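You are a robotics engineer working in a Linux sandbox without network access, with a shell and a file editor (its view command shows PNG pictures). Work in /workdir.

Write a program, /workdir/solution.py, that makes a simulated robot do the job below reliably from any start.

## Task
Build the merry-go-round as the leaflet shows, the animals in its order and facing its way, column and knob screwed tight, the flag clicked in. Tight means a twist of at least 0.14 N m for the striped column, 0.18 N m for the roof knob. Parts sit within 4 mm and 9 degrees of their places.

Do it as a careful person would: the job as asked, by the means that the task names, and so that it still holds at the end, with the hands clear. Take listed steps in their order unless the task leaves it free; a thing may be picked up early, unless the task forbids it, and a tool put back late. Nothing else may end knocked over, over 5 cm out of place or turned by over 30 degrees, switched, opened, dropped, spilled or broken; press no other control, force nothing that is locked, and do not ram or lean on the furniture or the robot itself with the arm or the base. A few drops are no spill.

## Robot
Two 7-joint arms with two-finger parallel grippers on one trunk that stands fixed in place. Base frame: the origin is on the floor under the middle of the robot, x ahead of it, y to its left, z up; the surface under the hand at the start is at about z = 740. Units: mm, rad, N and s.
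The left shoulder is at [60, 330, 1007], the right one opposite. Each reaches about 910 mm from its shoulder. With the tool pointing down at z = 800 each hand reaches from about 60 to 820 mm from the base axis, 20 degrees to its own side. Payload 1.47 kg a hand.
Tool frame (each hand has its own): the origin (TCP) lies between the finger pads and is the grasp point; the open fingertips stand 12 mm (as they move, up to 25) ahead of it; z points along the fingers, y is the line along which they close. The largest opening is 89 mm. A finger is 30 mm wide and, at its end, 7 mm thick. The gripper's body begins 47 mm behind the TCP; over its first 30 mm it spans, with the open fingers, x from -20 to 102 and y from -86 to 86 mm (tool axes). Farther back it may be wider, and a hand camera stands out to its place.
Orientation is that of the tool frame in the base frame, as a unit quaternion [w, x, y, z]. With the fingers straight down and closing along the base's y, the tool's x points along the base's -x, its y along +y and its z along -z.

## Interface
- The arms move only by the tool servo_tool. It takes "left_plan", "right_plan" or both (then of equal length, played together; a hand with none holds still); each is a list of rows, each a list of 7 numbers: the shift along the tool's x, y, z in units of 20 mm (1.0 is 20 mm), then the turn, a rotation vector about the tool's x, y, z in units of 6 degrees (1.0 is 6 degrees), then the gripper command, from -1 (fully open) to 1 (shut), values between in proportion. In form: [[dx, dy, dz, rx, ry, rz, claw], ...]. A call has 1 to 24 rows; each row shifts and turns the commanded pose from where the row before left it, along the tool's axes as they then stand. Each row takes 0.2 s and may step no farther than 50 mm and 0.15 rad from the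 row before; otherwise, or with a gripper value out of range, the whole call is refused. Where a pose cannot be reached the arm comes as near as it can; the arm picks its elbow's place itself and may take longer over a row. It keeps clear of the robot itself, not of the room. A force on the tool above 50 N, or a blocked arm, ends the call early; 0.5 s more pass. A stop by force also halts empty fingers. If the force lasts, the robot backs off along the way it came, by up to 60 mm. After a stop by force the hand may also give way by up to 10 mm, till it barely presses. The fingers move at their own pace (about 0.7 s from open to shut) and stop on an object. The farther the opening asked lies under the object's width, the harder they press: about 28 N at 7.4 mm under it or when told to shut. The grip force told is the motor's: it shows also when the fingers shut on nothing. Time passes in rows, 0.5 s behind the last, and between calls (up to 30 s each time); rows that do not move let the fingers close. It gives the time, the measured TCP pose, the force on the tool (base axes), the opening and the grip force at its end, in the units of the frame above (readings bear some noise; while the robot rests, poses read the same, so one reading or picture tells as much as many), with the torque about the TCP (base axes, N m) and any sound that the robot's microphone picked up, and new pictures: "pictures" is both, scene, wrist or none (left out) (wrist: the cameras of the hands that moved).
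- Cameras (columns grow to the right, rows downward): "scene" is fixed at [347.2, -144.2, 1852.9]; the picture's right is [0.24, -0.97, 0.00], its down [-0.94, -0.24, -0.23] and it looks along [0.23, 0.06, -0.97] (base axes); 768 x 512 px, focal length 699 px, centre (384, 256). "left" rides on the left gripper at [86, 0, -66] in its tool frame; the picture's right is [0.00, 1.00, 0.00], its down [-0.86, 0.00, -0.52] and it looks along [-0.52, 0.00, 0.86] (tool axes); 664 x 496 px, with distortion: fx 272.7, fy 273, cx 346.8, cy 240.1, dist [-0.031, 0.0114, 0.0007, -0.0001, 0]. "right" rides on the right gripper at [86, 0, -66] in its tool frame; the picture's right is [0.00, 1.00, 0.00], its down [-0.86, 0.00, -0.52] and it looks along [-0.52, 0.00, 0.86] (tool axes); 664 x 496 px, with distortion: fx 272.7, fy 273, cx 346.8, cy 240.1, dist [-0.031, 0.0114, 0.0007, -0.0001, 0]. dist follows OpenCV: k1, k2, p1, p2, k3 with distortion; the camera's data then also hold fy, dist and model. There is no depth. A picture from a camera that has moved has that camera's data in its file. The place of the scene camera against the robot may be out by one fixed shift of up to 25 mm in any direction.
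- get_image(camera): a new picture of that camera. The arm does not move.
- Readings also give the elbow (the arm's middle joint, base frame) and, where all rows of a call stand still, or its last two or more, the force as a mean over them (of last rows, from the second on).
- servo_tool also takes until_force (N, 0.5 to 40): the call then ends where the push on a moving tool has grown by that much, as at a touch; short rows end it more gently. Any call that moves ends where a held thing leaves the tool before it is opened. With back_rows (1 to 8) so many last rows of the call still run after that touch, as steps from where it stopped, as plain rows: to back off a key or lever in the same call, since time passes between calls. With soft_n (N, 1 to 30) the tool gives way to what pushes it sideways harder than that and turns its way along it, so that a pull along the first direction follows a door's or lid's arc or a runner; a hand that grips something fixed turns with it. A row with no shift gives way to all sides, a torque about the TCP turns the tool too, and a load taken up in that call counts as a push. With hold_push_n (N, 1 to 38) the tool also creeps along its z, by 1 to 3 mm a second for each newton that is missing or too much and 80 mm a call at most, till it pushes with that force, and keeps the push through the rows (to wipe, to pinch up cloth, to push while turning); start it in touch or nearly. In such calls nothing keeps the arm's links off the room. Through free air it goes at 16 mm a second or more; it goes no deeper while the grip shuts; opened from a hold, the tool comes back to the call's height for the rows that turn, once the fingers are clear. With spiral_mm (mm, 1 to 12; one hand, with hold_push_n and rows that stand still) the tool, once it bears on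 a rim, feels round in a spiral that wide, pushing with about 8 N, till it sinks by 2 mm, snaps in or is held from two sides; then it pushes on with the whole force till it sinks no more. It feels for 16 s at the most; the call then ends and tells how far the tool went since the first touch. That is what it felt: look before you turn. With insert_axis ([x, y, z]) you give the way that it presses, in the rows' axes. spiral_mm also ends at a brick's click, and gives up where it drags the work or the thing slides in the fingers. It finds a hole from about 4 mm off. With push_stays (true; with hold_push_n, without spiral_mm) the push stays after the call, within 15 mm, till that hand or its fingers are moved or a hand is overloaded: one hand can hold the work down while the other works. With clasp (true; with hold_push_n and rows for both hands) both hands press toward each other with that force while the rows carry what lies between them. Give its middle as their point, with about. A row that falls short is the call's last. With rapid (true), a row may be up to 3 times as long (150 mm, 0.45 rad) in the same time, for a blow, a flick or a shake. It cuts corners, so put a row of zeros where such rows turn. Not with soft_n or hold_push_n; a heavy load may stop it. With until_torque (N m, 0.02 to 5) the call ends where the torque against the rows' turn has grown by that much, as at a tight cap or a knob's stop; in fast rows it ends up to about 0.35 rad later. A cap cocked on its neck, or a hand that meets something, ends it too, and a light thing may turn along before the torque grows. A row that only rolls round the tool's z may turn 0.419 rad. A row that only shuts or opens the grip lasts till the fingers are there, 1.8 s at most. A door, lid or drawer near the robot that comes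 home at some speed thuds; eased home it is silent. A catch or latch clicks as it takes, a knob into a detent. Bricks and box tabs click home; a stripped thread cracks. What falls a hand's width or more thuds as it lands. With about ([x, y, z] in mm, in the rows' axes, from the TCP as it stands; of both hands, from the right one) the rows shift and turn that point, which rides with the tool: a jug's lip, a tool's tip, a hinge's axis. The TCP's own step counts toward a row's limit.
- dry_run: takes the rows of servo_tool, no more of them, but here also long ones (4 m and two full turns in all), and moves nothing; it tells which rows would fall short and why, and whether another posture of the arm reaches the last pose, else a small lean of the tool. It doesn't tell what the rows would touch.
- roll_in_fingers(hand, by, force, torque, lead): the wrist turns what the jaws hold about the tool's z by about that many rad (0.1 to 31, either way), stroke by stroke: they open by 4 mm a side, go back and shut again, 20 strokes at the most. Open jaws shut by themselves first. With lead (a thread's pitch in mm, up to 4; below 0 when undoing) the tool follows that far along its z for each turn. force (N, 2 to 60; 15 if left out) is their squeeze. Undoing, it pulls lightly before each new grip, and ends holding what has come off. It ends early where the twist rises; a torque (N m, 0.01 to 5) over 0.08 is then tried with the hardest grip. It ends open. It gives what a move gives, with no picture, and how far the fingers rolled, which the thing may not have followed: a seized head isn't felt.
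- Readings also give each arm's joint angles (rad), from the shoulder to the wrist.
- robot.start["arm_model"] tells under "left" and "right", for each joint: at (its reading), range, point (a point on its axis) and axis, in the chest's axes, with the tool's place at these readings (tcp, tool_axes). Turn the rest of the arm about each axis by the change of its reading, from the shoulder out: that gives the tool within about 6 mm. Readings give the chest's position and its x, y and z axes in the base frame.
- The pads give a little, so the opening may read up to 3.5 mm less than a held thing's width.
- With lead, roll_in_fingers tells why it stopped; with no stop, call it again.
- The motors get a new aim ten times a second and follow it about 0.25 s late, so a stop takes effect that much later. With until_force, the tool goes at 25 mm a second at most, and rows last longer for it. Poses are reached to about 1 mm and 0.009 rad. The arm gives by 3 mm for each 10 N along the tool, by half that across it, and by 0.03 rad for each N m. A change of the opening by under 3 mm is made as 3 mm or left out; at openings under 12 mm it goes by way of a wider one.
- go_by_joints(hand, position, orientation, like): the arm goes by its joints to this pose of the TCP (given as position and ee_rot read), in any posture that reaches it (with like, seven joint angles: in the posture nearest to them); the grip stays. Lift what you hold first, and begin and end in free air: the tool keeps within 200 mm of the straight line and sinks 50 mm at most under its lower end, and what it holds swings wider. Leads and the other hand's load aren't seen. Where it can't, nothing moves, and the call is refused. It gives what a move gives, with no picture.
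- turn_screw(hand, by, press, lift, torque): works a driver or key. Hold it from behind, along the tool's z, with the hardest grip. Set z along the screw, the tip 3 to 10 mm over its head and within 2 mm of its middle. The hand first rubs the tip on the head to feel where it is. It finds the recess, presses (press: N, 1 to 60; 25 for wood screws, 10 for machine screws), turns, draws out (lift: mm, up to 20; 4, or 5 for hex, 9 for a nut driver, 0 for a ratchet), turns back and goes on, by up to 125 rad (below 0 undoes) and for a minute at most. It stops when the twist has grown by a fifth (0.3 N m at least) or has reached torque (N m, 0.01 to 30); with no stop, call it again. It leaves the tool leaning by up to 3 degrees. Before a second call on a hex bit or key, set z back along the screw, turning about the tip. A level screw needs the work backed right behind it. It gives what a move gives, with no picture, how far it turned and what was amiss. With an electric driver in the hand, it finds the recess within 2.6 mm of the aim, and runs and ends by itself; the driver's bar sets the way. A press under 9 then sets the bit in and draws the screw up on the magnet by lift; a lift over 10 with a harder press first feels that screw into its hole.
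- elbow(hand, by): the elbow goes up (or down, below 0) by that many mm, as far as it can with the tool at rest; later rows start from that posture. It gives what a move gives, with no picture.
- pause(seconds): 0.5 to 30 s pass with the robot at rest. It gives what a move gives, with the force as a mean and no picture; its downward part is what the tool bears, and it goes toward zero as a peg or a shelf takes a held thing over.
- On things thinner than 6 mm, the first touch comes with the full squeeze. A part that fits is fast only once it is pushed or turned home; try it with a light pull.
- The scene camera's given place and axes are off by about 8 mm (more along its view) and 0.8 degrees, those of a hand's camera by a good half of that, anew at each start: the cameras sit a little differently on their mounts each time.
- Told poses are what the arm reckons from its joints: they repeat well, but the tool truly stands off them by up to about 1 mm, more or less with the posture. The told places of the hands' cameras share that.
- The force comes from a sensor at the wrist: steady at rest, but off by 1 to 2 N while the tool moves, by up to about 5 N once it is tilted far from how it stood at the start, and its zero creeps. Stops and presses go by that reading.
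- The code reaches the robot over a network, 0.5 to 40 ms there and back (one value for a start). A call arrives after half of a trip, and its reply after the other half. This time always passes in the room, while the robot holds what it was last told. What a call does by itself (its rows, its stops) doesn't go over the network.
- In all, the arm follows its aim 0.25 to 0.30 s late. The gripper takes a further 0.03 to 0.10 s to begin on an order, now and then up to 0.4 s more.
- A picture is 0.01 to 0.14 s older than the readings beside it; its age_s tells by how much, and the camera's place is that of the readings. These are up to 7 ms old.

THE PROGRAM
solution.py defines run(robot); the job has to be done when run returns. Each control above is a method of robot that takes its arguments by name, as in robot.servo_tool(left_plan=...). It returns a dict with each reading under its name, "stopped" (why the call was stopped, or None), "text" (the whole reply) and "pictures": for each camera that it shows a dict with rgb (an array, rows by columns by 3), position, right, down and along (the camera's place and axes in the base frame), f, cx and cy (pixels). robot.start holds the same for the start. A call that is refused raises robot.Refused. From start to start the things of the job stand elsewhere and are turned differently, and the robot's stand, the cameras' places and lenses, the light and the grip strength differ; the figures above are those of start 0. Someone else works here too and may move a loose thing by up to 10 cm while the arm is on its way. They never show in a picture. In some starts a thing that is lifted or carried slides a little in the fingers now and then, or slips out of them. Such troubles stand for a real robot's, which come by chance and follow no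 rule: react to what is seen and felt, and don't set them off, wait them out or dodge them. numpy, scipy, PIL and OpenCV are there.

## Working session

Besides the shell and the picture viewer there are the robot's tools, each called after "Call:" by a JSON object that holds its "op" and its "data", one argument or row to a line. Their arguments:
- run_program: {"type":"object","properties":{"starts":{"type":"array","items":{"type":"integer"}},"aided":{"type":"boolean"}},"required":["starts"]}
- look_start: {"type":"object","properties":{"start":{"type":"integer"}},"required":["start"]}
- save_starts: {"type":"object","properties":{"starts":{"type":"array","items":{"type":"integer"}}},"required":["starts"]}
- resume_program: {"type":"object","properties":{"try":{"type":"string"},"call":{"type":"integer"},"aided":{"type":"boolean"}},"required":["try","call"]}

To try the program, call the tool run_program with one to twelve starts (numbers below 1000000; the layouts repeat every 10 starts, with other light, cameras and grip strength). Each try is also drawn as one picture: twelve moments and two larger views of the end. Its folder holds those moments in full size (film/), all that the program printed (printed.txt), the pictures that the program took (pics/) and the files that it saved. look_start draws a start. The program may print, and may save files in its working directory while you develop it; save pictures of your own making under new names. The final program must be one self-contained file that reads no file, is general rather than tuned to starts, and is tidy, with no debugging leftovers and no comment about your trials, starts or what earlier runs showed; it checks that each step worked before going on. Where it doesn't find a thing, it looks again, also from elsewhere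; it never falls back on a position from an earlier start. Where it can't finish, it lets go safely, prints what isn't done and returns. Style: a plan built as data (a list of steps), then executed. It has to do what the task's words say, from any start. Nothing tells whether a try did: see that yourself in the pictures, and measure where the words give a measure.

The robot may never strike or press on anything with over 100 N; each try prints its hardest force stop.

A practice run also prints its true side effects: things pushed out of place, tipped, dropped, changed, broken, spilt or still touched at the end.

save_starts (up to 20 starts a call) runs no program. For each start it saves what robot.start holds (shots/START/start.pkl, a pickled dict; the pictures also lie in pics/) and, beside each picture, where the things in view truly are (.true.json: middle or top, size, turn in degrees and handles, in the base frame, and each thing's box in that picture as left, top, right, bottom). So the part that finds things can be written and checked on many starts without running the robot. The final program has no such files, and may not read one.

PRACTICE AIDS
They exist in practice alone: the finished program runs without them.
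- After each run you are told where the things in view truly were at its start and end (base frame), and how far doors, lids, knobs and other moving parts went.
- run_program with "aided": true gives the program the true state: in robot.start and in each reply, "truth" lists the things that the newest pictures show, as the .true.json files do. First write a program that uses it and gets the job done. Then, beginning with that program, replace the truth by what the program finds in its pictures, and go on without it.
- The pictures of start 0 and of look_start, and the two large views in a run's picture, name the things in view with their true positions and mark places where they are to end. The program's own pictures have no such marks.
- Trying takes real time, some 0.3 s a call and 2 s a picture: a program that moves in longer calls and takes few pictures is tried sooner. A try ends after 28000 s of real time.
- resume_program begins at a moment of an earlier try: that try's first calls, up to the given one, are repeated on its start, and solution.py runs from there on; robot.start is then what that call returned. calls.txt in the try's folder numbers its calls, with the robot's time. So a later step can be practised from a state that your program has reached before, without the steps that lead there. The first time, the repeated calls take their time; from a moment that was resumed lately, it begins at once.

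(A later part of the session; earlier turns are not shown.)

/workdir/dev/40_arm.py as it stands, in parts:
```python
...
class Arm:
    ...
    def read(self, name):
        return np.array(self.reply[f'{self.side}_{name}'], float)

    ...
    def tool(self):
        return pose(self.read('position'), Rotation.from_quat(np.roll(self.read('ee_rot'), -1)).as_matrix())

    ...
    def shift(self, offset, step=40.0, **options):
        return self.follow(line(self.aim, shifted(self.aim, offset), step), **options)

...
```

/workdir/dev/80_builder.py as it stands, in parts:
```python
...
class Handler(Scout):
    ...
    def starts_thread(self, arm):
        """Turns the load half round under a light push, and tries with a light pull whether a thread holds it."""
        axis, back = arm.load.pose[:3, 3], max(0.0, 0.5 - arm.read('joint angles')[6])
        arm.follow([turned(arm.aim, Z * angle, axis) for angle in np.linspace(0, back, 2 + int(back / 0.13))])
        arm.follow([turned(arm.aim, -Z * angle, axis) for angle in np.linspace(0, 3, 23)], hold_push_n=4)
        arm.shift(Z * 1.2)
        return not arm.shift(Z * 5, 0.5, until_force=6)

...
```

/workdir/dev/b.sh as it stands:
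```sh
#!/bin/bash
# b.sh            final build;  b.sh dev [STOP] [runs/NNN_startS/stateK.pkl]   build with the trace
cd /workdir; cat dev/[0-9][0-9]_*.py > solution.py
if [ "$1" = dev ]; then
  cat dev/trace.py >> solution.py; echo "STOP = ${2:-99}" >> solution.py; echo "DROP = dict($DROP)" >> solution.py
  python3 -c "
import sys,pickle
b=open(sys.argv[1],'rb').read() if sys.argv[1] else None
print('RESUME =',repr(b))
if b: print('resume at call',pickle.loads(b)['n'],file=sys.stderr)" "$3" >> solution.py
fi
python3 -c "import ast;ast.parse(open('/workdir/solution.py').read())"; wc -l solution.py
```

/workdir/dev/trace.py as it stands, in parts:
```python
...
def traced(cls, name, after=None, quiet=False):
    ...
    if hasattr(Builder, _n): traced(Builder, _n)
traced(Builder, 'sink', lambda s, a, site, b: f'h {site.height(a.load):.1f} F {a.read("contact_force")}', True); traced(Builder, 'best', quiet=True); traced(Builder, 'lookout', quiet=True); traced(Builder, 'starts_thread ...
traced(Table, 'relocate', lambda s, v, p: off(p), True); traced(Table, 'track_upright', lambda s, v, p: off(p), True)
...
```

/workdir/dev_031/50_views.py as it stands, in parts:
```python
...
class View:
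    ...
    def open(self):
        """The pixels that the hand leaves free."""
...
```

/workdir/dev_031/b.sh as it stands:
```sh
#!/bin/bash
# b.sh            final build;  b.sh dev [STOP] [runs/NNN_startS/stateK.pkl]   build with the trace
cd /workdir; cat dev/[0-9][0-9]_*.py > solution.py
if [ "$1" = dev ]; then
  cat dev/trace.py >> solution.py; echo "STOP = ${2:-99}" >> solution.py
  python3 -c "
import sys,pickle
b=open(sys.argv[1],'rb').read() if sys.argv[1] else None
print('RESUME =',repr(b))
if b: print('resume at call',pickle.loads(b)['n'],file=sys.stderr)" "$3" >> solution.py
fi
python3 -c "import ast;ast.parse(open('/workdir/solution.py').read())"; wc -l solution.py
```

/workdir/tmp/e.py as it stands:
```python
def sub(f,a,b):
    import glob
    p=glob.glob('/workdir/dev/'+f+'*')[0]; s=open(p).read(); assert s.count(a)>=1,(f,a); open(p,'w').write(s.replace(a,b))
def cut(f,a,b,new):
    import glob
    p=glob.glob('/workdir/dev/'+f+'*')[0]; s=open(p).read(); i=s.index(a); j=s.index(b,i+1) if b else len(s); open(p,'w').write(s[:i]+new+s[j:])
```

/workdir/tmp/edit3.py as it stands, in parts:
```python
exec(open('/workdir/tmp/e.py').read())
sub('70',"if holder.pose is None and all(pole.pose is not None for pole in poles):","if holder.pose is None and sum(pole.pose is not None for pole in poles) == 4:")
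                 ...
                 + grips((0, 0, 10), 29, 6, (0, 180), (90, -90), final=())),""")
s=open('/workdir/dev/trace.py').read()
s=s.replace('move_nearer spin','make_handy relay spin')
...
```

```bash
cd /workdir; cut -c1-210 runs/033_start1/log.txt | head -120
```

```text
 463 == step 13 knob t=910.8 cpu=1 pics=0
 463 best [18] [18] -> 1.1 R (29, 40, 0, 0, 0) site(column,None,0) 
 463 pick R knob (29, 40, 0, 0, 0)
 466  elbow r 250 [-0.  -0.5  0.6  2.6  0.3  1.  -0.1]
 467  elbow r 149 [ 0.1 -0.4  0.4  2.6  0.2  1.  -0. ]
 469  relocate v469 knob -> True knob off [-0.6 -0.5 -0.4] yaw 0 tilt 0/0.0
 471  relocate v471 knob -> True knob off [-0.5 -0.4 -0.3] yaw -0 tilt 0/0.0
 475 line_up R site(column,None,0)
 476  track_load v476 -> (0.31,0.00) knob off [-0.1 -0.4 -0.4] yaw 0 tilt 0/0.2
 476  lookout v476 site(column,None,0) -> [ 590  -60 1027]z[  0   0 -10]x[9 3 0] 
 479  track_load v479 -> (0.22,0.00) knob off [-0.4  0.3 -0.1] yaw -0 tilt 0/0.6
 479  track_toy v479 -> True platform off [-0.1  0.4  0.1] yaw -0 tilt 0/0.0
 479  track_upright v479 column -> 0.78 column off [-0.   0.5  0.4] yaw -0 tilt 0/0.0
 482  track_load v482 -> (0.21,0.00) knob off [-0.8  0.4 -0.7] yaw -0 tilt 0/0.6
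 482 enter R site(column,None,0) knob
 485   servo r [613.1 -51.5 995.5] F [-0.3 -0.2 -0.1] gap 29.6 stopped in row 6 (right hand): touch
 485  sink R site(column,None,0) 0.40 -> True h 0.4 F [-0.3 -0.2 -0.1]
 486   servo r [612.9 -51.3 995.5] F [ 1.6 -1.4  0.1] gap 29.6 
 487   servo r [611.4 -52.2 994.7] F [-2.3 -3.7  3.9] gap 29.6 
 489  starts_thread R -> False 
 490  servo r [610.9 -50.5 995.1] F [-2.9  0.3 -4.8] gap 29.6 stopped in row 3 (right hand): touch
 491  servo r [613.4 -53.4 995.9] F [ -1.7   0.1 -10.6] gap 29.6 
 493  sink R site(column,None,0) 0.40 -> True h 0.6 F [ 0.   0.7 -9.9]
 495   servo r [610.8 -51.6 995.2] F [-6.8 -0.3  4.1] gap 29.6 
 497  starts_thread R -> False 
 498  servo r [611.7 -52.9 995.8] F [-3.8  0.  -5. ] gap 29.6 stopped in row 3 (right hand): touch
 499  servo r [615.  -52.8 996.6] F [-2.6 -0.3 -8.8] gap 29.6 
 501  sink R site(column,None,0) 0.40 -> True h 1.1 F [-1.7 -0.1 -9.7]
 503   servo r [614.2 -53.2 995.6] F [-4.7 -2.5  3. ] gap 29.6 
 505  starts_thread R -> False 
 506  servo r [614.6 -51.5 995.2] F [-2.7  0.7 -5.6] gap 29.6 stopped in row 3 (right hand): touch
 507  servo r [615.7 -52.9 996.9] F [ -0.1  -1.  -11.1] gap 29.6 
 509  sink R site(column,None,0) 0.40 -> True h 0.7 F [-1.9 -0.1 -8.3]
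 511   servo r [612.2 -51.1 995.3] F [-4.   1.3  3.8] gap 29.6 
 513  starts_thread R -> False 
 514  servo r [614.4 -53.5 995.4] F [ 0.3 -2.1 -4.5] gap 29.6 stopped in row 3 (right hand): touch
 515  servo r [613.9 -49.7 997.2] F [ 1.3 -1.9 -7.1] gap 29.6 
 517  sink R site(column,None,0) 0.40 -> True h 1.7 F [ 0.7  0.7 -8.4]
 519   servo r [613.1 -48.1 995.5] F [ 3.  -2.8  4.4] gap 29.6 
 521  starts_thread R -> False 
 525  sink R site(column,None,0) 0.40 -> True h 1.4 F [-3.   1.3 -7.8]
 527   servo r [610.  -50.9 995.5] F [-5.5 -3.2  4.7] gap 29.6 
 529  starts_thread R -> False 
 533  sink R site(column,None,0) 0.40 -> True h 0.9 F [-2.1 -0.1 -9.5]
 535   servo r [611.2 -51.2 995.6] F [-4.8 -2.5  3.3] gap 29.6 
 537  starts_thread R -> False 
 538  servo r [611.  -51.3 995.5] F [-3.5 -0.4 -4.7] gap 29.6 stopped in row 3 (right hand): touch
 539  servo r [611.  -51.  995.9] F [ -0.4   1.4 -10.7] gap 29.6 
 541  sink R site(column,None,0) 0.40 -> True h 1.2 F [ -0.1  -0.3 -10.4]
 543   servo r [611.9 -51.3 994.9] F [-2.  -0.2  3.7] gap 29.6 
 545  starts_thread R -> False 
 549  sink R site(column,None,0) 0.40 -> True h 0.9 F [ -0.6   1.  -10.2]
 551   servo r [610.8 -53.5 995. ] F [0.2 1.1 2.8] gap 29.6 
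 553  starts_thread R -> False 
 557  sink R site(column,None,0) 0.40 -> True h 1.1 F [ 0.1  1.3 -8.6]
 559   servo r [613.4 -53.  995. ] F [-1.6  0.6  3.8] gap 29.6 
 561  starts_thread R -> False 
 562  servo r [613.3 -53.  995.1] F [-0.8  0.4 -2.8] gap 29.6 stopped in row 3 (right hand): touch
 563  servo r [612.6 -53.  996.4] F [ -1.4   0.4 -12.9] gap 29.6 
 565  sink R site(column,None,0) 0.40 -> True h 0.9 F [-0.9  1.6 -8.5]
 567   servo r [613.3 -53.  995. ] F [2.2 1.3 4.4] gap 29.6 
 569  starts_thread R -> False 
 573  sink R site(column,None,0) 0.40 -> True h 1.5 F [-0.9 -1.6 -7.9]
 575   servo r [615.  -54.4 995.4] F [ 3.5 -3.   3.4] gap 29.6 
 577  starts_thread R -> False 
 581  sink R site(column,None,0) 0.40 -> True h 1.8 F [-2.3 -1.7 -5.7]
 583   servo r [613.7 -54.3 995.8] F [ 1.9 -1.1  3.1] gap 29.6 
 585  starts_thread R -> False 
 589  sink R site(column,None,0) 0.40 -> True h 2.1 F [ 0.8  0.4 -8.3]
 591   servo r [615.2 -50.  996.5] F [2.1 2.9 3.4] gap 29.6 
 593  starts_thread R -> False 
 600  sink R site(column,None,0) 0.40 -> True h 2.0 F [ 1.9  0.1 -1.7]
 602   servo r [616.4 -49.5 996.6] F [-2.5  0.5  3.6] gap 29.6 
 604  starts_thread R -> False 
 605  servo r [616.6 -50.  996.8] F [-3.1  2.2 -5.2] gap 29.6 stopped in row 2 (right hand): touch
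 606  servo r [613.6 -50.  997.8] F [-2.1  0.6 -8.8] gap 29.6 
 608  sink R site(column,None,0) 0.40 -> True h 2.3 F [-3.2  0.1 -5.6]
 610   servo r [610.8 -50.  996.7] F [-4.   1.5  3.6] gap 29.6 
 612  starts_thread R -> False 
 619   servo r [612.4 -48.3 997.7] F [-1.   0.5  0. ] gap 29.6 stopped in row 5 (right hand): touch
 620   servo r [612.2 -48.4 997.7] F [0.3 1.8 3.7] gap 29.6 
 622   servo r [612.4 -48.3 997.7] F [-0.9  0.2  0.1] gap 29.6 stopped in row 5 (right hand): touch
 623   servo r [612.4 -48.3 997.7] F [-1.8 -0.2  4. ] gap 29.6 
 623  sink R site(column,None,0) 0.40 -> False h 2.6 F [-1.8 -0.2  4. ]
 625   servo r [611.5 -48.9 997.3] F [-2.3  0.1  4.2] gap 29.6 
 627   servo r [611.5 -48.9 997.4] F [-1.7  0.5 -1.7] gap 29.6 stopped in row 10 (right hand): touch
 627  starts_thread R -> True 
 627 lower R site(column,None,0)
 628   servo r [611.4 -48.9 997.4] F [-1.4  0.3 -0.2] gap 29.6 stopped in row 4 (right hand): touch
 628  sink R site(column,None,0) 0.50 -> True h 2.3 F [-1.4  0.3 -0.2]
 628 turn_tight R knob knob
 629  roll_ r [611.6 -48.6 997.2] F [-0.8  0.2 -0.1] gap 44.8 fingers rolled: 15.708 | strokes: 6
 630  roll_ r [611.8 -48.9 996. ] F [-0.7  0.2  0.3] gap 44.4 fingers rolled: 9.477 | strokes: 7 | stopped: the twist at the wrist rose to the torque asked for
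 632 confirm R knob
 633  track_toy v633 -> True platform off [-0.2  0.9  0.1] yaw -44 tilt 0/0.0
 633  track_upright v633 knob -> 0.67 knob off [-0.3 -0.6 -0.5] yaw -0 tilt 0/0.0
 633 == step 14 flag t=1386.8 cpu=6 pics=6
 633 best [6] [18] -> 3.0 L (16, 282, 90, 0, 0) site(knob,None,0) 
 633 pick L flag (16, 282, 90, 0, 0)
 640  elbow l 95 [ 0.3  0.4  0.6  1.6 -0.2  1.2 -1.9]
 641  elbow l 95 [ 0.3  0.4  0.6  1.6 -0.2  1.2 -1.9]
 643  elbow l 122 [ 0.6  0.5  0.2  1.8 -0.1  0.9 -2. ]
 644  relocate v644 flag -> True flag off [0.1 0.8 0.2] yaw -0 tilt 92/90.0
 646  relocate v646 flag -> True flag off [0.3 0.9 0.1] yaw -0 tilt 92/90.0
 650 line_up L site(knob,None,0)
 651  track_load v651 -> (0.75,0.01) flag off [-0.1  1.  -0.7] yaw 0 tilt 92/90.0
 651  lookout v651 site(knob,None,0) -> [545  12 973]z[10 -3  0]x[ 0  0 10] 
 656  track_load v656 -> (0.35,0.01) flag off [ 0.1 -1.1  0.1] yaw -3 tilt 2/0.3
 656  track_toy v656 -> True platform off [0.  0.5 0.1] yaw -44 tilt 0/0.0
 656  track_upright v656 knob -> 0.82 knob off [-0.3 -0.8 -0.5] yaw -0 tilt 0/0.0
 659  track_load v659 -> (0.37,0.00) flag off [-0.5 -0.9 -0.1] yaw -3 tilt 2/0.3
 659 enter L site(knob,None,0) flag
 662  sink L site(knob,None,0) 3 -> True h 1.9 F [ 0.6 -0.8  2.3]
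 662 lower L site(knob,None,0)
 663  sink L site(knob,None,0) 0.50 -> True h 0.5 F [ 0.4 -0.5  5.7]
 664  servo l [593.4 -42.4 999.7] F [ 0.9 -0.5  2.3] gap 15.6 heard: snap | stopped in row 20 (left hand): touch
 664 push_home L 12 -> True 
 665 servo l [593.5 -42.3 998.7] F [ 1.1 -1.3  0.9] gap 23.2 
 666 confirm L flag
 667  track_toy v667 -> True platform off [0.  1.1 0.1] yaw -44 tilt 0/0.0
```

View /workdir/runs/033_start1/film.png

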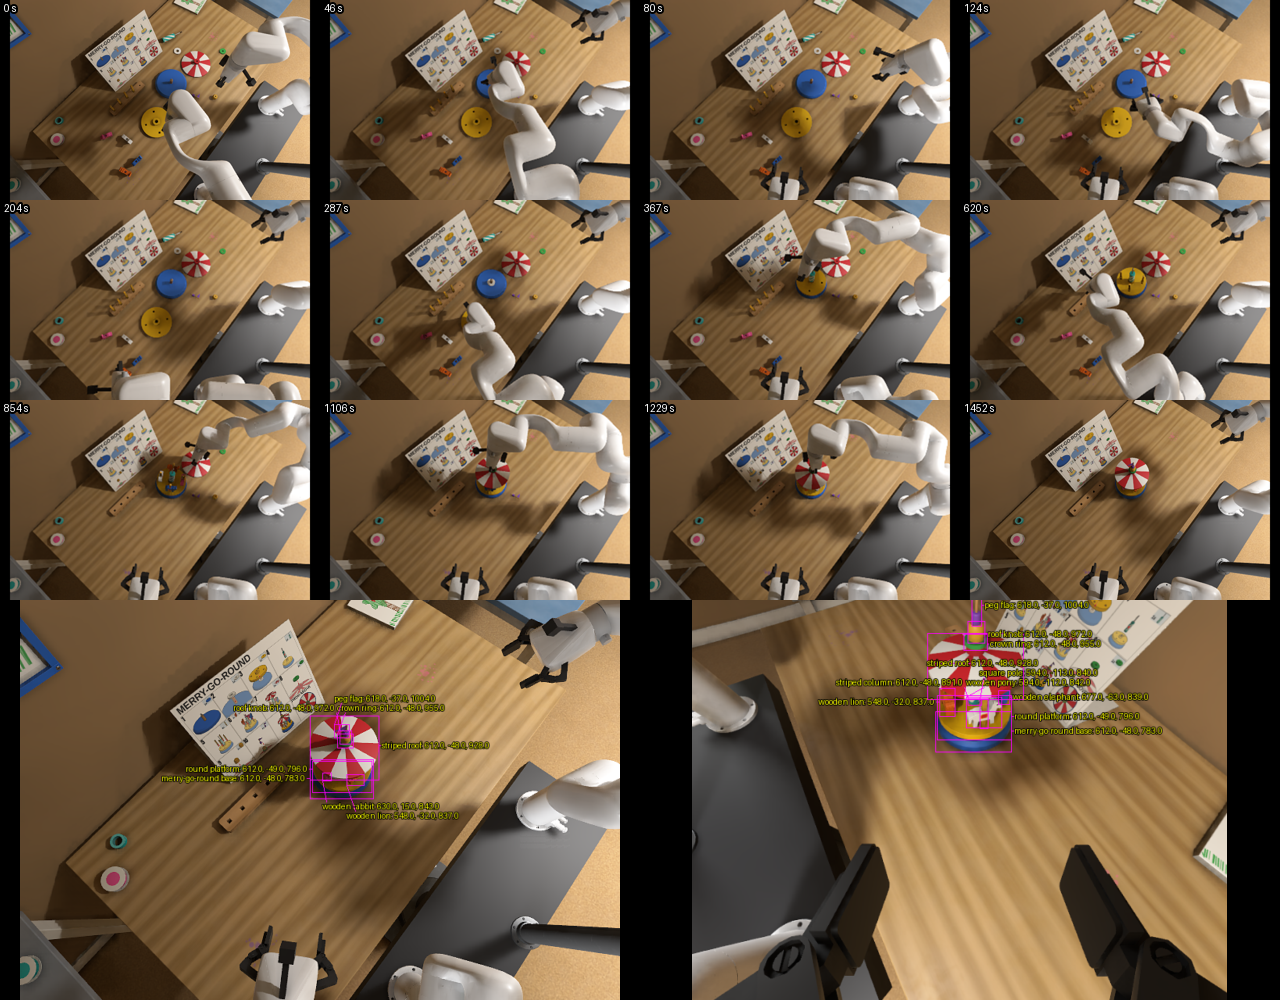

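```bash
cd /workdir && python3 - <<'E'
exec(open('/workdir/tmp/e.py').read())
sub('80',"return not arm.shift(Z * 5, 0.5, until_force=6)","return not arm.shift(Z * 13, 0.6, until_force=6.5)")
s=open('/workdir/dev/trace.py').read()
s=s.replace("traced(Builder, 'starts_thread', quiet=True)","traced(Builder, 'starts_thread', lambda s, a: f'{a.tool[:3, 3]} F {a.read(\"contact_force\")}', True)")
open('/workdir/dev/trace.py','w').write(s)
E
dev/b.sh dev
```

```text
2053 solution.py
```

Call:
{"op": "run_program", "data": {
  "starts": [30,31,32,33,34,35,36,37,38,39,40,47],
  "aided": true
}}

```text
start 30: the program ran to its end; ended at 1364 s after 595 calls; force stops 0; side effects: none; picture: runs/034_start30/film.png
truly, at the start (base frame, mm): merry-go-round base middle [553.0, -40.0, 783.0], turned -96.0 degrees; bearing ring middle [435.0, -475.0, 744.0], turned 82.0 degrees; round platform middle [399.0, 210.0, 756.0], turned -96.0 degrees; square pole middle [723.0, 213.0, 805.0], turned -89.0 degrees; wooden pony middle [611.0, 254.0, 773.0], turned -140.0 degrees; square pole middle [723.0, 158.0, 805.0], turned -89.0 degrees; wooden elephant middle [816.0, 430.0, 770.0], turned -61.0 degrees; square pole middle [724.0, 103.0, 805.0], turned -89.0 degrees; wooden rabbit middle [767.0, 279.0, 774.0], turned 164.0 degrees; square pole middle [724.0, 48.0, 805.0], turned -89.0 degrees; wooden lion middle [438.0, 352.0, 768.0], turned -11.0 degrees; striped roof middle [441.0, -286.0, 763.0], turned 85.0 degrees; crown ring middle [627.0, -467.0, 744.0], turned 79.0 degrees; striped column middle [681.0, -269.0, 756.0], turned 53.0 degrees; roof knob middle [753.0, -132.0, 753.0], turned -80.0 degrees; peg flag middle [625.0, 110.0, 745.0],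 turned -18.0 degrees
truly, at the end (base frame, mm): merry-go-round base middle [554.0, -39.0, 783.0], turned -97.0 degrees; round platform middle [553.0, -39.0, 796.0], turned 64.0 degrees; square pole middle [582.0, 21.0, 840.0], turned -116.0 degrees; wooden pony middle [494.0, -10.0, 842.0], turned -116.0 degrees; square pole middle [525.0, -98.0, 840.0], turned 64.0 degrees; wooden elephant middle [528.0, -100.0, 839.0], turned -26.0 degrees; square pole middle [613.0, -68.0, 840.0], turned -116.0 degrees; wooden rabbit middle [613.0, -68.0, 843.0], turned 64.0 degrees; square pole middle [494.0, -10.0, 840.0], turned 64.0 degrees; wooden lion middle [581.0, 21.0, 837.0], turned 154.0 degrees; striped roof middle [554.0, -39.0, 928.0], turned 105.0 degrees; crown ring middle [554.0, -40.0, 955.0], turned 131.0 degrees; striped column middle [554.0, -39.0, 891.0], turned -161.0 degrees; roof knob middle [554.0, -39.0, 972.0], turned -88.0 degrees; peg flag middle [625.0, 110.0, 745.0], turned -18.0 degrees
flag: the flag cannot be picked up
flag: the flag cannot be picked up
flag: the flag cannot be picked up
flag: the flag cannot be picked up
flag: the flag cannot be picked up
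not done: flag

start 31: the simulator could not run this start; take another

start 32: the program ran to its end; ended at 1283 s after 548 calls; force stops 0; side effects: none; picture: runs/034_start32/film.png
truly, at the start (base frame, mm): merry-go-round base middle [590.0, -30.0, 783.0], turned -90.0 degrees; bearing ring middle [397.0, -479.0, 744.0], turned -77.0 degrees; round platform middle [441.0, 199.0, 756.0], turned 76.0 degrees; square pole middle [737.0, 344.0, 805.0], turned -86.0 degrees; wooden pony middle [339.0, 419.0, 773.0], turned 170.0 degrees; square pole middle [741.0, 290.0, 805.0], turned -86.0 degrees; wooden elephant middle [455.0, 372.0, 770.0], turned -151.0 degrees; square pole middle [745.0, 235.0, 805.0], turned -86.0 degrees; wooden rabbit middle [624.0, 416.0, 774.0], turned -179.0 degrees; square pole middle [748.0, 180.0, 805.0], turned -86.0 degrees; wooden lion middle [642.0, 118.0, 768.0], turned -161.0 degrees; striped roof middle [455.0, -274.0, 763.0], turned -113.0 degrees; crown ring middle [496.0, -504.0, 744.0], turned -100.0 degrees; striped column middle [720.0, -510.0, 756.0], turned 16.0 degrees; roof knob middle [758.0, -280.0, 753.0], turned 30.0 degrees; peg flag middle [610.0, -253.0, 745.0], turned -82.0 degrees
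truly, at the end (base frame, mm): merry-go-round base middle [590.0, -30.0, 783.0], turned -91.0 degrees; round platform middle [590.0, -31.0, 796.0], turned 46.0 degrees; square pole middle [544.0, -78.0, 840.0], turned 46.0 degrees; wooden pony middle [544.0, -78.0, 842.0], turned -44.0 degrees; square pole middle [636.0, 17.0, 840.0], turned -134.0 degrees; wooden elephant middle [640.0, -73.0, 839.0], turned 45.0 degrees; square pole middle [542.0, 15.0, 840.0], turned -135.0 degrees; wooden rabbit middle [636.0, 17.0, 843.0], turned 136.0 degrees; square pole middle [637.0, -76.0, 840.0], turned 45.0 degrees; wooden lion middle [542.0, 14.0, 837.0], turned -135.0 degrees; striped roof middle [590.0, -31.0, 928.0], turned -95.0 degrees; crown ring middle [590.0, -31.0, 955.0], turned -30.0 degrees; striped column middle [590.0, -30.0, 891.0], turned 121.0 degrees; roof knob middle [590.0, -30.0, 972.0], turned 59.0 degrees; peg flag middle [610.0, -253.0, 745.0], turned -82.0 degrees
flag: the flag cannot be picked up
flag: the flag cannot be picked up
flag: the flag cannot be picked up
flag: the flag cannot be picked up
flag: the flag cannot be picked up
not done: flag

start 33: the simulator could not run this start; take another

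start 34: the simulator could not run this start; take another

start 35: the program ran to its end; ended at 1116 s after 548 calls; force stops 0; side effects: none; picture: runs/034_start35/film.png
truly, at the start (base frame, mm): merry-go-round base middle [590.0, -30.0, 783.0], turned -90.0 degrees; bearing ring middle [354.0, -335.0, 744.0], turned -97.0 degrees; round platform middle [570.0, 187.0, 756.0], turned -3.0 degrees; square pole middle [752.0, 299.0, 805.0], turned -92.0 degrees; wooden pony middle [378.0, 306.0, 773.0], turned -96.0 degrees; square pole middle [750.0, 244.0, 805.0], turned -92.0 degrees; wooden elephant middle [572.0, 476.0, 770.0], turned 58.0 degrees; square pole middle [749.0, 189.0, 805.0], turned -92.0 degrees; wooden rabbit middle [580.0, 374.0, 774.0], turned 179.0 degrees; square pole middle [747.0, 134.0, 805.0], turned -92.0 degrees; wooden lion middle [717.0, 412.0, 768.0], turned 101.0 degrees; striped roof middle [599.0, -286.0, 763.0], turned -100.0 degrees; crown ring middle [429.0, -85.0, 744.0], turned 70.0 degrees; striped column middle [411.0, -396.0, 756.0], turned 120.0 degrees; roof knob middle [728.0, -430.0, 753.0], turned 78.0 degrees; peg flag middle [771.0, -238.0, 745.0], turned 157.0 degrees
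truly, at the end (base frame, mm): merry-go-round base middle [590.0, -30.0, 783.0], turned -92.0 degrees; round platform middle [590.0, -30.0, 796.0], turned -21.0 degrees; square pole middle [567.0, -92.0, 840.0], turned 69.0 degrees; wooden pony middle [567.0, -92.0, 842.0], turned -21.0 degrees; square pole middle [614.0, 31.0, 840.0], turned -111.0 degrees; wooden elephant middle [654.0, -50.0, 839.0], turned 69.0 degrees; square pole middle [529.0, -6.0, 840.0], turned -111.0 degrees; wooden rabbit middle [615.0, 31.0, 843.0], turned 159.0 degrees; square pole middle [652.0, -54.0, 840.0], turned -111.0 degrees; wooden lion middle [862.0, 354.0, 750.0], turned 150.0 degrees; striped roof middle [599.0, -286.0, 763.0], turned -100.0 degrees; crown ring middle [429.0, -85.0, 744.0], turned 70.0 degrees; striped column middle [590.0, -30.0, 891.0], turned 179.0 degrees; roof knob middle [728.0, -430.0, 753.0], turned 78.0 degrees; peg flag middle [771.0, -238.0, 745.0], turned 157.0 degrees
pole: the pole slipped out of the fingers
elephant: the elephant slipped out of the fingers
lion: the lion slipped out of the fingers
lion: the lion cannot be picked up
lion: the lion cannot be picked up
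lion: the lion cannot be picked up
lion: the lion cannot be picked up
not done: lion, roof, crown ring, knob, flag

start 36: the program ran to its end; ended at 1401 s after 639 calls; force stops 0; side effects: none; picture: runs/034_start36/film.png
truly, at the start (base frame, mm): merry-go-round base middle [517.0, -13.0, 783.0], turned 0.0 degrees; bearing ring middle [800.0, -312.0, 744.0], turned -166.0 degrees; round platform middle [419.0, 234.0, 756.0], turned 68.0 degrees; square pole middle [736.0, 231.0, 805.0], turned -87.0 degrees; wooden pony middle [480.0, 455.0, 773.0], turned 100.0 degrees; square pole middle [740.0, 176.0, 805.0], turned -87.0 degrees; wooden elephant middle [560.0, 418.0, 770.0], turned -122.0 degrees; square pole middle [743.0, 121.0, 805.0], turned -87.0 degrees; wooden rabbit middle [665.0, 144.0, 774.0], turned 108.0 degrees; square pole middle [746.0, 66.0, 805.0], turned -87.0 degrees; wooden lion middle [716.0, 326.0, 768.0], turned -29.0 degrees; striped roof middle [550.0, -263.0, 763.0], turned -110.0 degrees; crown ring middle [380.0, -336.0, 744.0], turned 64.0 degrees; striped column middle [827.0, -462.0, 756.0], turned 10.0 degrees; roof knob middle [713.0, -238.0, 753.0], turned 169.0 degrees; peg flag middle [744.0, -133.0, 745.0], turned -40.0 degrees
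truly, at the end (base frame, mm): merry-go-round base middle [517.0, -13.0, 783.0], turned -1.0 degrees; round platform middle [516.0, -14.0, 796.0], turned 30.0 degrees; square pole middle [573.0, 19.0, 840.0], turned -150.0 degrees; wooden pony middle [549.0, -71.0, 842.0], turned 30.0 degrees; square pole middle [459.0, -47.0, 840.0], turned 30.0 degrees; wooden elephant middle [571.0, 23.0, 839.0], turned 120.0 degrees; square pole middle [483.0, 43.0, 840.0], turned -60.0 degrees; wooden rabbit middle [484.0, 43.0, 843.0], turned -150.0 degrees; square pole middle [549.0, -71.0, 840.0], turned 30.0 degrees; wooden lion middle [459.0, -48.0, 837.0], turned -60.0 degrees; striped roof middle [517.0, -13.0, 928.0], turned -93.0 degrees; crown ring middle [517.0, -14.0, 955.0], turned 144.0 degrees; striped column middle [517.0, -13.0, 891.0], turned -131.0 degrees; roof knob middle [517.0, -13.0, 971.0], turned -172.0 degrees; peg flag middle [514.0, -1.0, 1004.0], turned 99.0 degrees
roof: the fingers did not get hold of the roof
flag: the right hand was stopped on its way
the merry-go-round is built

start 37: the simulator could not run this start; take another

start 38: the program did not end by itself; ended at 113 s after 72 calls; force stops 0; side effects: none; picture: runs/034_start38/film.png
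truly, at the start (base frame, mm): merry-go-round base middle [580.0, -52.0, 783.0], turned 93.0 degrees; bearing ring middle [755.0, -482.0, 744.0], turned 51.0 degrees; round platform middle [599.0, 216.0, 756.0], turned -83.0 degrees; square pole middle [753.0, 359.0, 805.0], turned -92.0 degrees; wooden pony middle [517.0, 407.0, 773.0], turned 148.0 degrees; square pole middle [751.0, 304.0, 805.0], turned -92.0 degrees; wooden elephant middle [359.0, 178.0, 770.0], turned 129.0 degrees; square pole middle [749.0, 249.0, 805.0], turned -92.0 degrees; wooden rabbit middle [604.0, 418.0, 774.0], turned -123.0 degrees; square pole middle [747.0, 194.0, 805.0], turned -92.0 degrees; wooden lion middle [774.0, 472.0, 768.0], turned 111.0 degrees; striped roof middle [555.0, -290.0, 763.0], turned -91.0 degrees; crown ring middle [573.0, -452.0, 744.0], turned 40.0 degrees; striped column middle [394.0, -428.0, 756.0], turned 4.0 degrees; roof knob middle [747.0, -206.0, 753.0], turned -67.0 degrees; peg flag middle [728.0, -66.0, 745.0], turned 162.0 degrees
truly, at the end (base frame, mm): merry-go-round base middle [580.0, -52.0, 783.0], turned 93.0 degrees; bearing ring middle [755.0, -482.0, 744.0], turned 51.0 degrees; round platform middle [599.0, 216.0, 756.0], turned -83.0 degrees; square pole middle [753.0, 359.0, 805.0], turned -92.0 degrees; wooden pony middle [517.0, 407.0, 773.0], turned 148.0 degrees; square pole middle [751.0, 304.0, 805.0], turned -92.0 degrees; wooden elephant middle [359.0, 178.0, 770.0], turned 129.0 degrees; square pole middle [749.0, 249.0, 805.0], turned -92.0 degrees; wooden rabbit middle [604.0, 418.0, 774.0], turned -123.0 degrees; square pole middle [747.0, 194.0, 805.0], turned -92.0 degrees; wooden lion middle [774.0, 472.0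, 768.0], turned 111.0 degrees; striped roof middle [555.0, -290.0, 763.0], turned -91.0 degrees; crown ring middle [573.0, -452.0, 744.0], turned 40.0 degrees; striped column middle [394.0, -428.0, 756.0], turned 4.0 degrees; roof knob middle [747.0, -206.0, 753.0], turned -67.0 degrees; peg flag middle [728.0, -66.0, 745.0], turned 162.0 degrees

start 39: the program ran to its end; ended at 1342 s after 620 calls; force stops 0; side effects: none; picture: runs/034_start39/film.png
truly, at the start (base frame, mm): merry-go-round base middle [530.0, 76.0, 783.0], turned -71.0 degrees; bearing ring middle [748.0, -104.0, 744.0], turned 43.0 degrees; round platform middle [448.0, 370.0, 756.0], turned -98.0 degrees; square pole middle [765.0, 415.0, 805.0], turned -91.0 degrees; wooden pony middle [816.0, 547.0, 773.0], turned -159.0 degrees; square pole middle [764.0, 360.0, 805.0], turned -91.0 degrees; wooden elephant middle [667.0, 456.0, 770.0], turned 7.0 degrees; square pole middle [763.0, 305.0, 805.0], turned -91.0 degrees; wooden rabbit middle [514.0, 581.0, 774.0], turned 19.0 degrees; square pole middle [762.0, 250.0, 805.0], turned -91.0 degrees; wooden lion middle [398.0, 548.0, 768.0], turned 61.0 degrees; striped roof middle [539.0, -305.0, 763.0], turned -78.0 degrees; crown ring middle [742.0, -423.0, 744.0], turned -91.0 degrees; striped column middle [730.0, 70.0, 756.0], turned -110.0 degrees; roof knob middle [531.0, -114.0, 753.0], turned -163.0 degrees; peg flag middle [650.0, 321.0, 745.0], turned 158.0 degrees
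truly, at the end (base frame, mm): merry-go-round base middle [530.0, 77.0, 783.0], turned -77.0 degrees; round platform middle [530.0, 78.0, 796.0], turned -150.0 degrees; square pole middle [564.0, 21.0, 840.0], turned -60.0 degrees; square pole middle [474.0, 44.0, 840.0], turned -60.0 degrees; wooden elephant middle [494.0, 133.0, 839.0], turned -149.0 degrees; wooden rabbit middle [474.0, 45.0, 843.0], turned -60.0 degrees; square pole middle [587.0, 111.0, 840.0], turned -150.0 degrees; wooden lion middle [564.0, 21.0, 837.0], turned 30.0 degrees; striped roof middle [531.0, 77.0, 928.0], turned -59.0 degrees; crown ring middle [530.0, 77.0, 955.0], turned -60.0 degrees; striped column middle [530.0, 77.0, 891.0], turned -124.0 degrees; roof knob middle [530.0, 77.0, 971.0], turned -143.0 degrees; peg flag middle [537.0, 66.0, 1004.0], turned -58.0 degrees; pole holder middle [763.0, 305.0, 751.0], turned -91.0 degrees; merry-go-round leaflet middle [927.0, 156.0, 873.0], turned -86.0 degrees
the left hand cannot get clear
the merry-go-round is built

start 40: the simulator could not run this start; take another

start 47: the program ran to its end; ended at 1316 s after 659 calls; force stops 0; side effects: merry elephant is still touched; picture: runs/034_start47/film.png
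truly, at the start (base frame, mm): merry-go-round base middle [623.0, -166.0, 783.0], turned -98.0 degrees; bearing ring middle [714.0, -581.0, 744.0], turned 17.0 degrees; round platform middle [482.0, 76.0, 756.0], turned 171.0 degrees; square pole middle [746.0, 219.0, 805.0], turned -98.0 degrees; wooden pony middle [824.0, 214.0, 773.0], turned 69.0 degrees; square pole middle [738.0, 164.0, 805.0], turned -98.0 degrees; wooden elephant middle [637.0, 323.0, 770.0], turned -20.0 degrees; square pole middle [731.0, 110.0, 805.0], turned -98.0 degrees; wooden rabbit middle [486.0, 386.0, 774.0], turned -135.0 degrees; square pole middle [723.0, 55.0, 805.0], turned -98.0 degrees; wooden lion middle [405.0, 242.0, 768.0], turned -119.0 degrees; striped roof middle [424.0, -479.0, 763.0], turned 169.0 degrees; crown ring middle [830.0, -412.0, 744.0], turned -84.0 degrees; striped column middle [638.0, -449.0, 756.0], turned -94.0 degrees; roof knob middle [401.0, -231.0, 753.0], turned 14.0 degrees; peg flag middle [673.0, 160.0, 745.0], turned 123.0 degrees
truly, at the end (base frame, mm): merry-go-round base middle [623.0, -166.0, 783.0], turned -101.0 degrees; round platform middle [623.0, -166.0, 797.0], turned -111.0 degrees; square pole middle [681.0, -188.0, 844.0], turned -21.0 degrees; wooden pony middle [643.0, -102.0, 843.0], turned 159.0 degrees; square pole middle [562.0, -142.0, 838.0], turned -21.0 degrees; wooden elephant middle [562.0, -144.0, 911.0], turned 67.0 degrees; square pole middle [643.0, -102.0, 841.0], turned 69.0 degrees; wooden rabbit middle [486.0, 386.0, 774.0], turned -135.0 degrees; square pole middle [596.0, -226.0, 841.0], turned -21.0 degrees; wooden lion middle [405.0, 242.0, 768.0], turned -119.0 degrees; striped roof middle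 [424.0, -479.0, 763.0], turned 169.0 degrees; crown ring middle [830.0, -412.0, 744.0], turned -84.0 degrees; striped column middle [623.0, -166.0, 891.0], turned -141.0 degrees; roof knob middle [401.0, -231.0, 753.0], turned 14.0 degrees; peg flag middle [673.0, 160.0, 745.0], turned 123.0 degrees; pole holder middle [730.0, 110.0, 751.0], turned -98.0 degrees
elephant: the elephant cannot be picked up
elephant: the elephant cannot be picked up
elephant: the elephant slipped out of the fingers
time cap
```

```bash
cd /workdir
ls runs | grep 034; grep -E '!!|Error|failed|SLID' runs/034_*/log.txt | cut -c15-200 | awk '{k=$1; n[k]++; if(n[k]<=22) print}'; tail -3 runs/034_start38/log.txt | cut -c1-200
```

```text
034_start30
034_start31
034_start32
034_start33
034_start34
034_start35
034_start36
034_start37
034_start38
034_start39
034_start40
034_start47
30/log.txt: 252  ?? SLID pole [-0.2  0.8  2.1] down is [0.2 0.  1. ] tilt 0
30/log.txt: 365  ?? SLID elephant [ 2.3 -1.  -0.6] down is [-0.6  0.2  0.8] tilt 15
30/log.txt: 469  ?? SLID lion [2.3 0.4 0.1] down is [-0.6  0.   0.8] tilt 1
32/log.txt:  93  !! Moved the bearing ring has been moved
32/log.txt: 330  ?? SLID pony [ 2.5  0.3 -0.7] down is [-0.6  0.2  0.8] tilt 14
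32/log.txt: 361  ?? SLID elephant [ 1.1 -0.3 -2. ] down is [-0.6 -0.2  0.8] tilt 14
32/log.txt: 444  ?? SLID lion [ 0.7 -0.2 -2.1] down is [-0.6 -0.2  0.8] tilt 14
35/log.txt: 103  ?? SLID bearing ring [-0.3 -0.9 -2.3] down is [ 0.2 -0.   1. ] tilt 0
35/log.txt: 106  ?? SLID bearing ring [ 0.1 -0.1  2.4] down is [ 0.2 -0.   1. ] tilt 0
35/log.txt: 280  !! Dropped the pole slipped out of the fingers
35/log.txt: 408  travel failed L [624 404 924]z[-3 -5 -8]x[-4 -7  6] [681  14 909]z[-2 -5 -8]x[-3 -7  6] [-0.6  0.8  0.5  1.1  0.1  1.7 -2.3] the elephant slipped out of the fingers
35/log.txt: 408  !! Dropped the elephant slipped out of the fingers
35/log.txt: 431     ?? SLID elephant [ 2.9 -1.1 -2.1] down is [ 0.6 -0.   0.8] tilt 90
35/log.txt: 536  travel failed L [ 656  409 1054]z[ 1 -6 -8]x[ 2 -8  6] [481 -45 911]z[ 2  5 -8]x[3 8 6] [-0.4  0.5  0.1  1.2  0.6  1.6 -1.8] the lion slipped out of the fingers
35/log.txt: 536  !! Dropped the lion slipped out of the fingers
36/log.txt: 234  ?? SLID pole [ 0.3  0.6 -2.2] down is [0.2 0.  1. ] tilt 0
36/log.txt: 489  !! Trouble the fingers did not get hold of the roof
36/log.txt: 498  !! Moved the roof has been moved
39/log.txt: 170  ?? SLID column [-3.5 -0.2  0.2] down is [-1.  0. -0.] tilt 0
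39/log.txt: 441  ?? SLID rabbit [ 1.9  0.4 -1.3] down is [-0.6  0.2  0.8] tilt 15
39/log.txt: 620 travel failed L [ 578  120 1000]z[-7 -7  0]x[ 0  0 10] [ 380  400 1100]z[ 4 -7 -6]x[ 3 -5  8] [-0.2  1.5  1.1  0.4  0.4  2.2 -1.7] the left hand cannot get clear
47/log.txt: 261  ?? SLID pole [-2.1 -0.5  4. ] down is [-0.4  0.   0.9] tilt 0
47/log.txt: 343  ?? SLID pony [ 0.3 -0.5 -2.2] down is [-0.6 -0.2  0.8] tilt 15
47/log.txt: 551  !! Moved there is no room beside the pole
47/log.txt: 588  travel failed L [636  22 935]z[ 0 -6 -8]x[ 0 -8  6] [590 -69 909]z[-2 -5 -8]x[-3 -7  6] [ 0.1  0.5  0.3  1.6  0.5  0.9 -1.5] the elephant slipped out of the fingers
47/log.txt: 588  !! Dropped the elephant slipped out of the fingers
47/log.txt: 595  !! Moved the elephant has been moved
47/log.txt: 603  !! Moved the elephant has been moved
47/log.txt: 615  ?? SLID elephant [-4.5 -0.4  7.6] down is [-0.6  0.   0.8] tilt 164
47/log.txt: 659   !! time cap
  49  elbow r 250 [ 0.6 -0.9  0.1  2.6 -0.3  1.1  0.8]
  59  elbow r 228 [-0.  -1.2 -0.2  2.7 -0.3  1.1  0.2]
  60  elbow r 170 [-0.2 -1.1 -0.1  2.7 -0.1  1.1  0.1]
```

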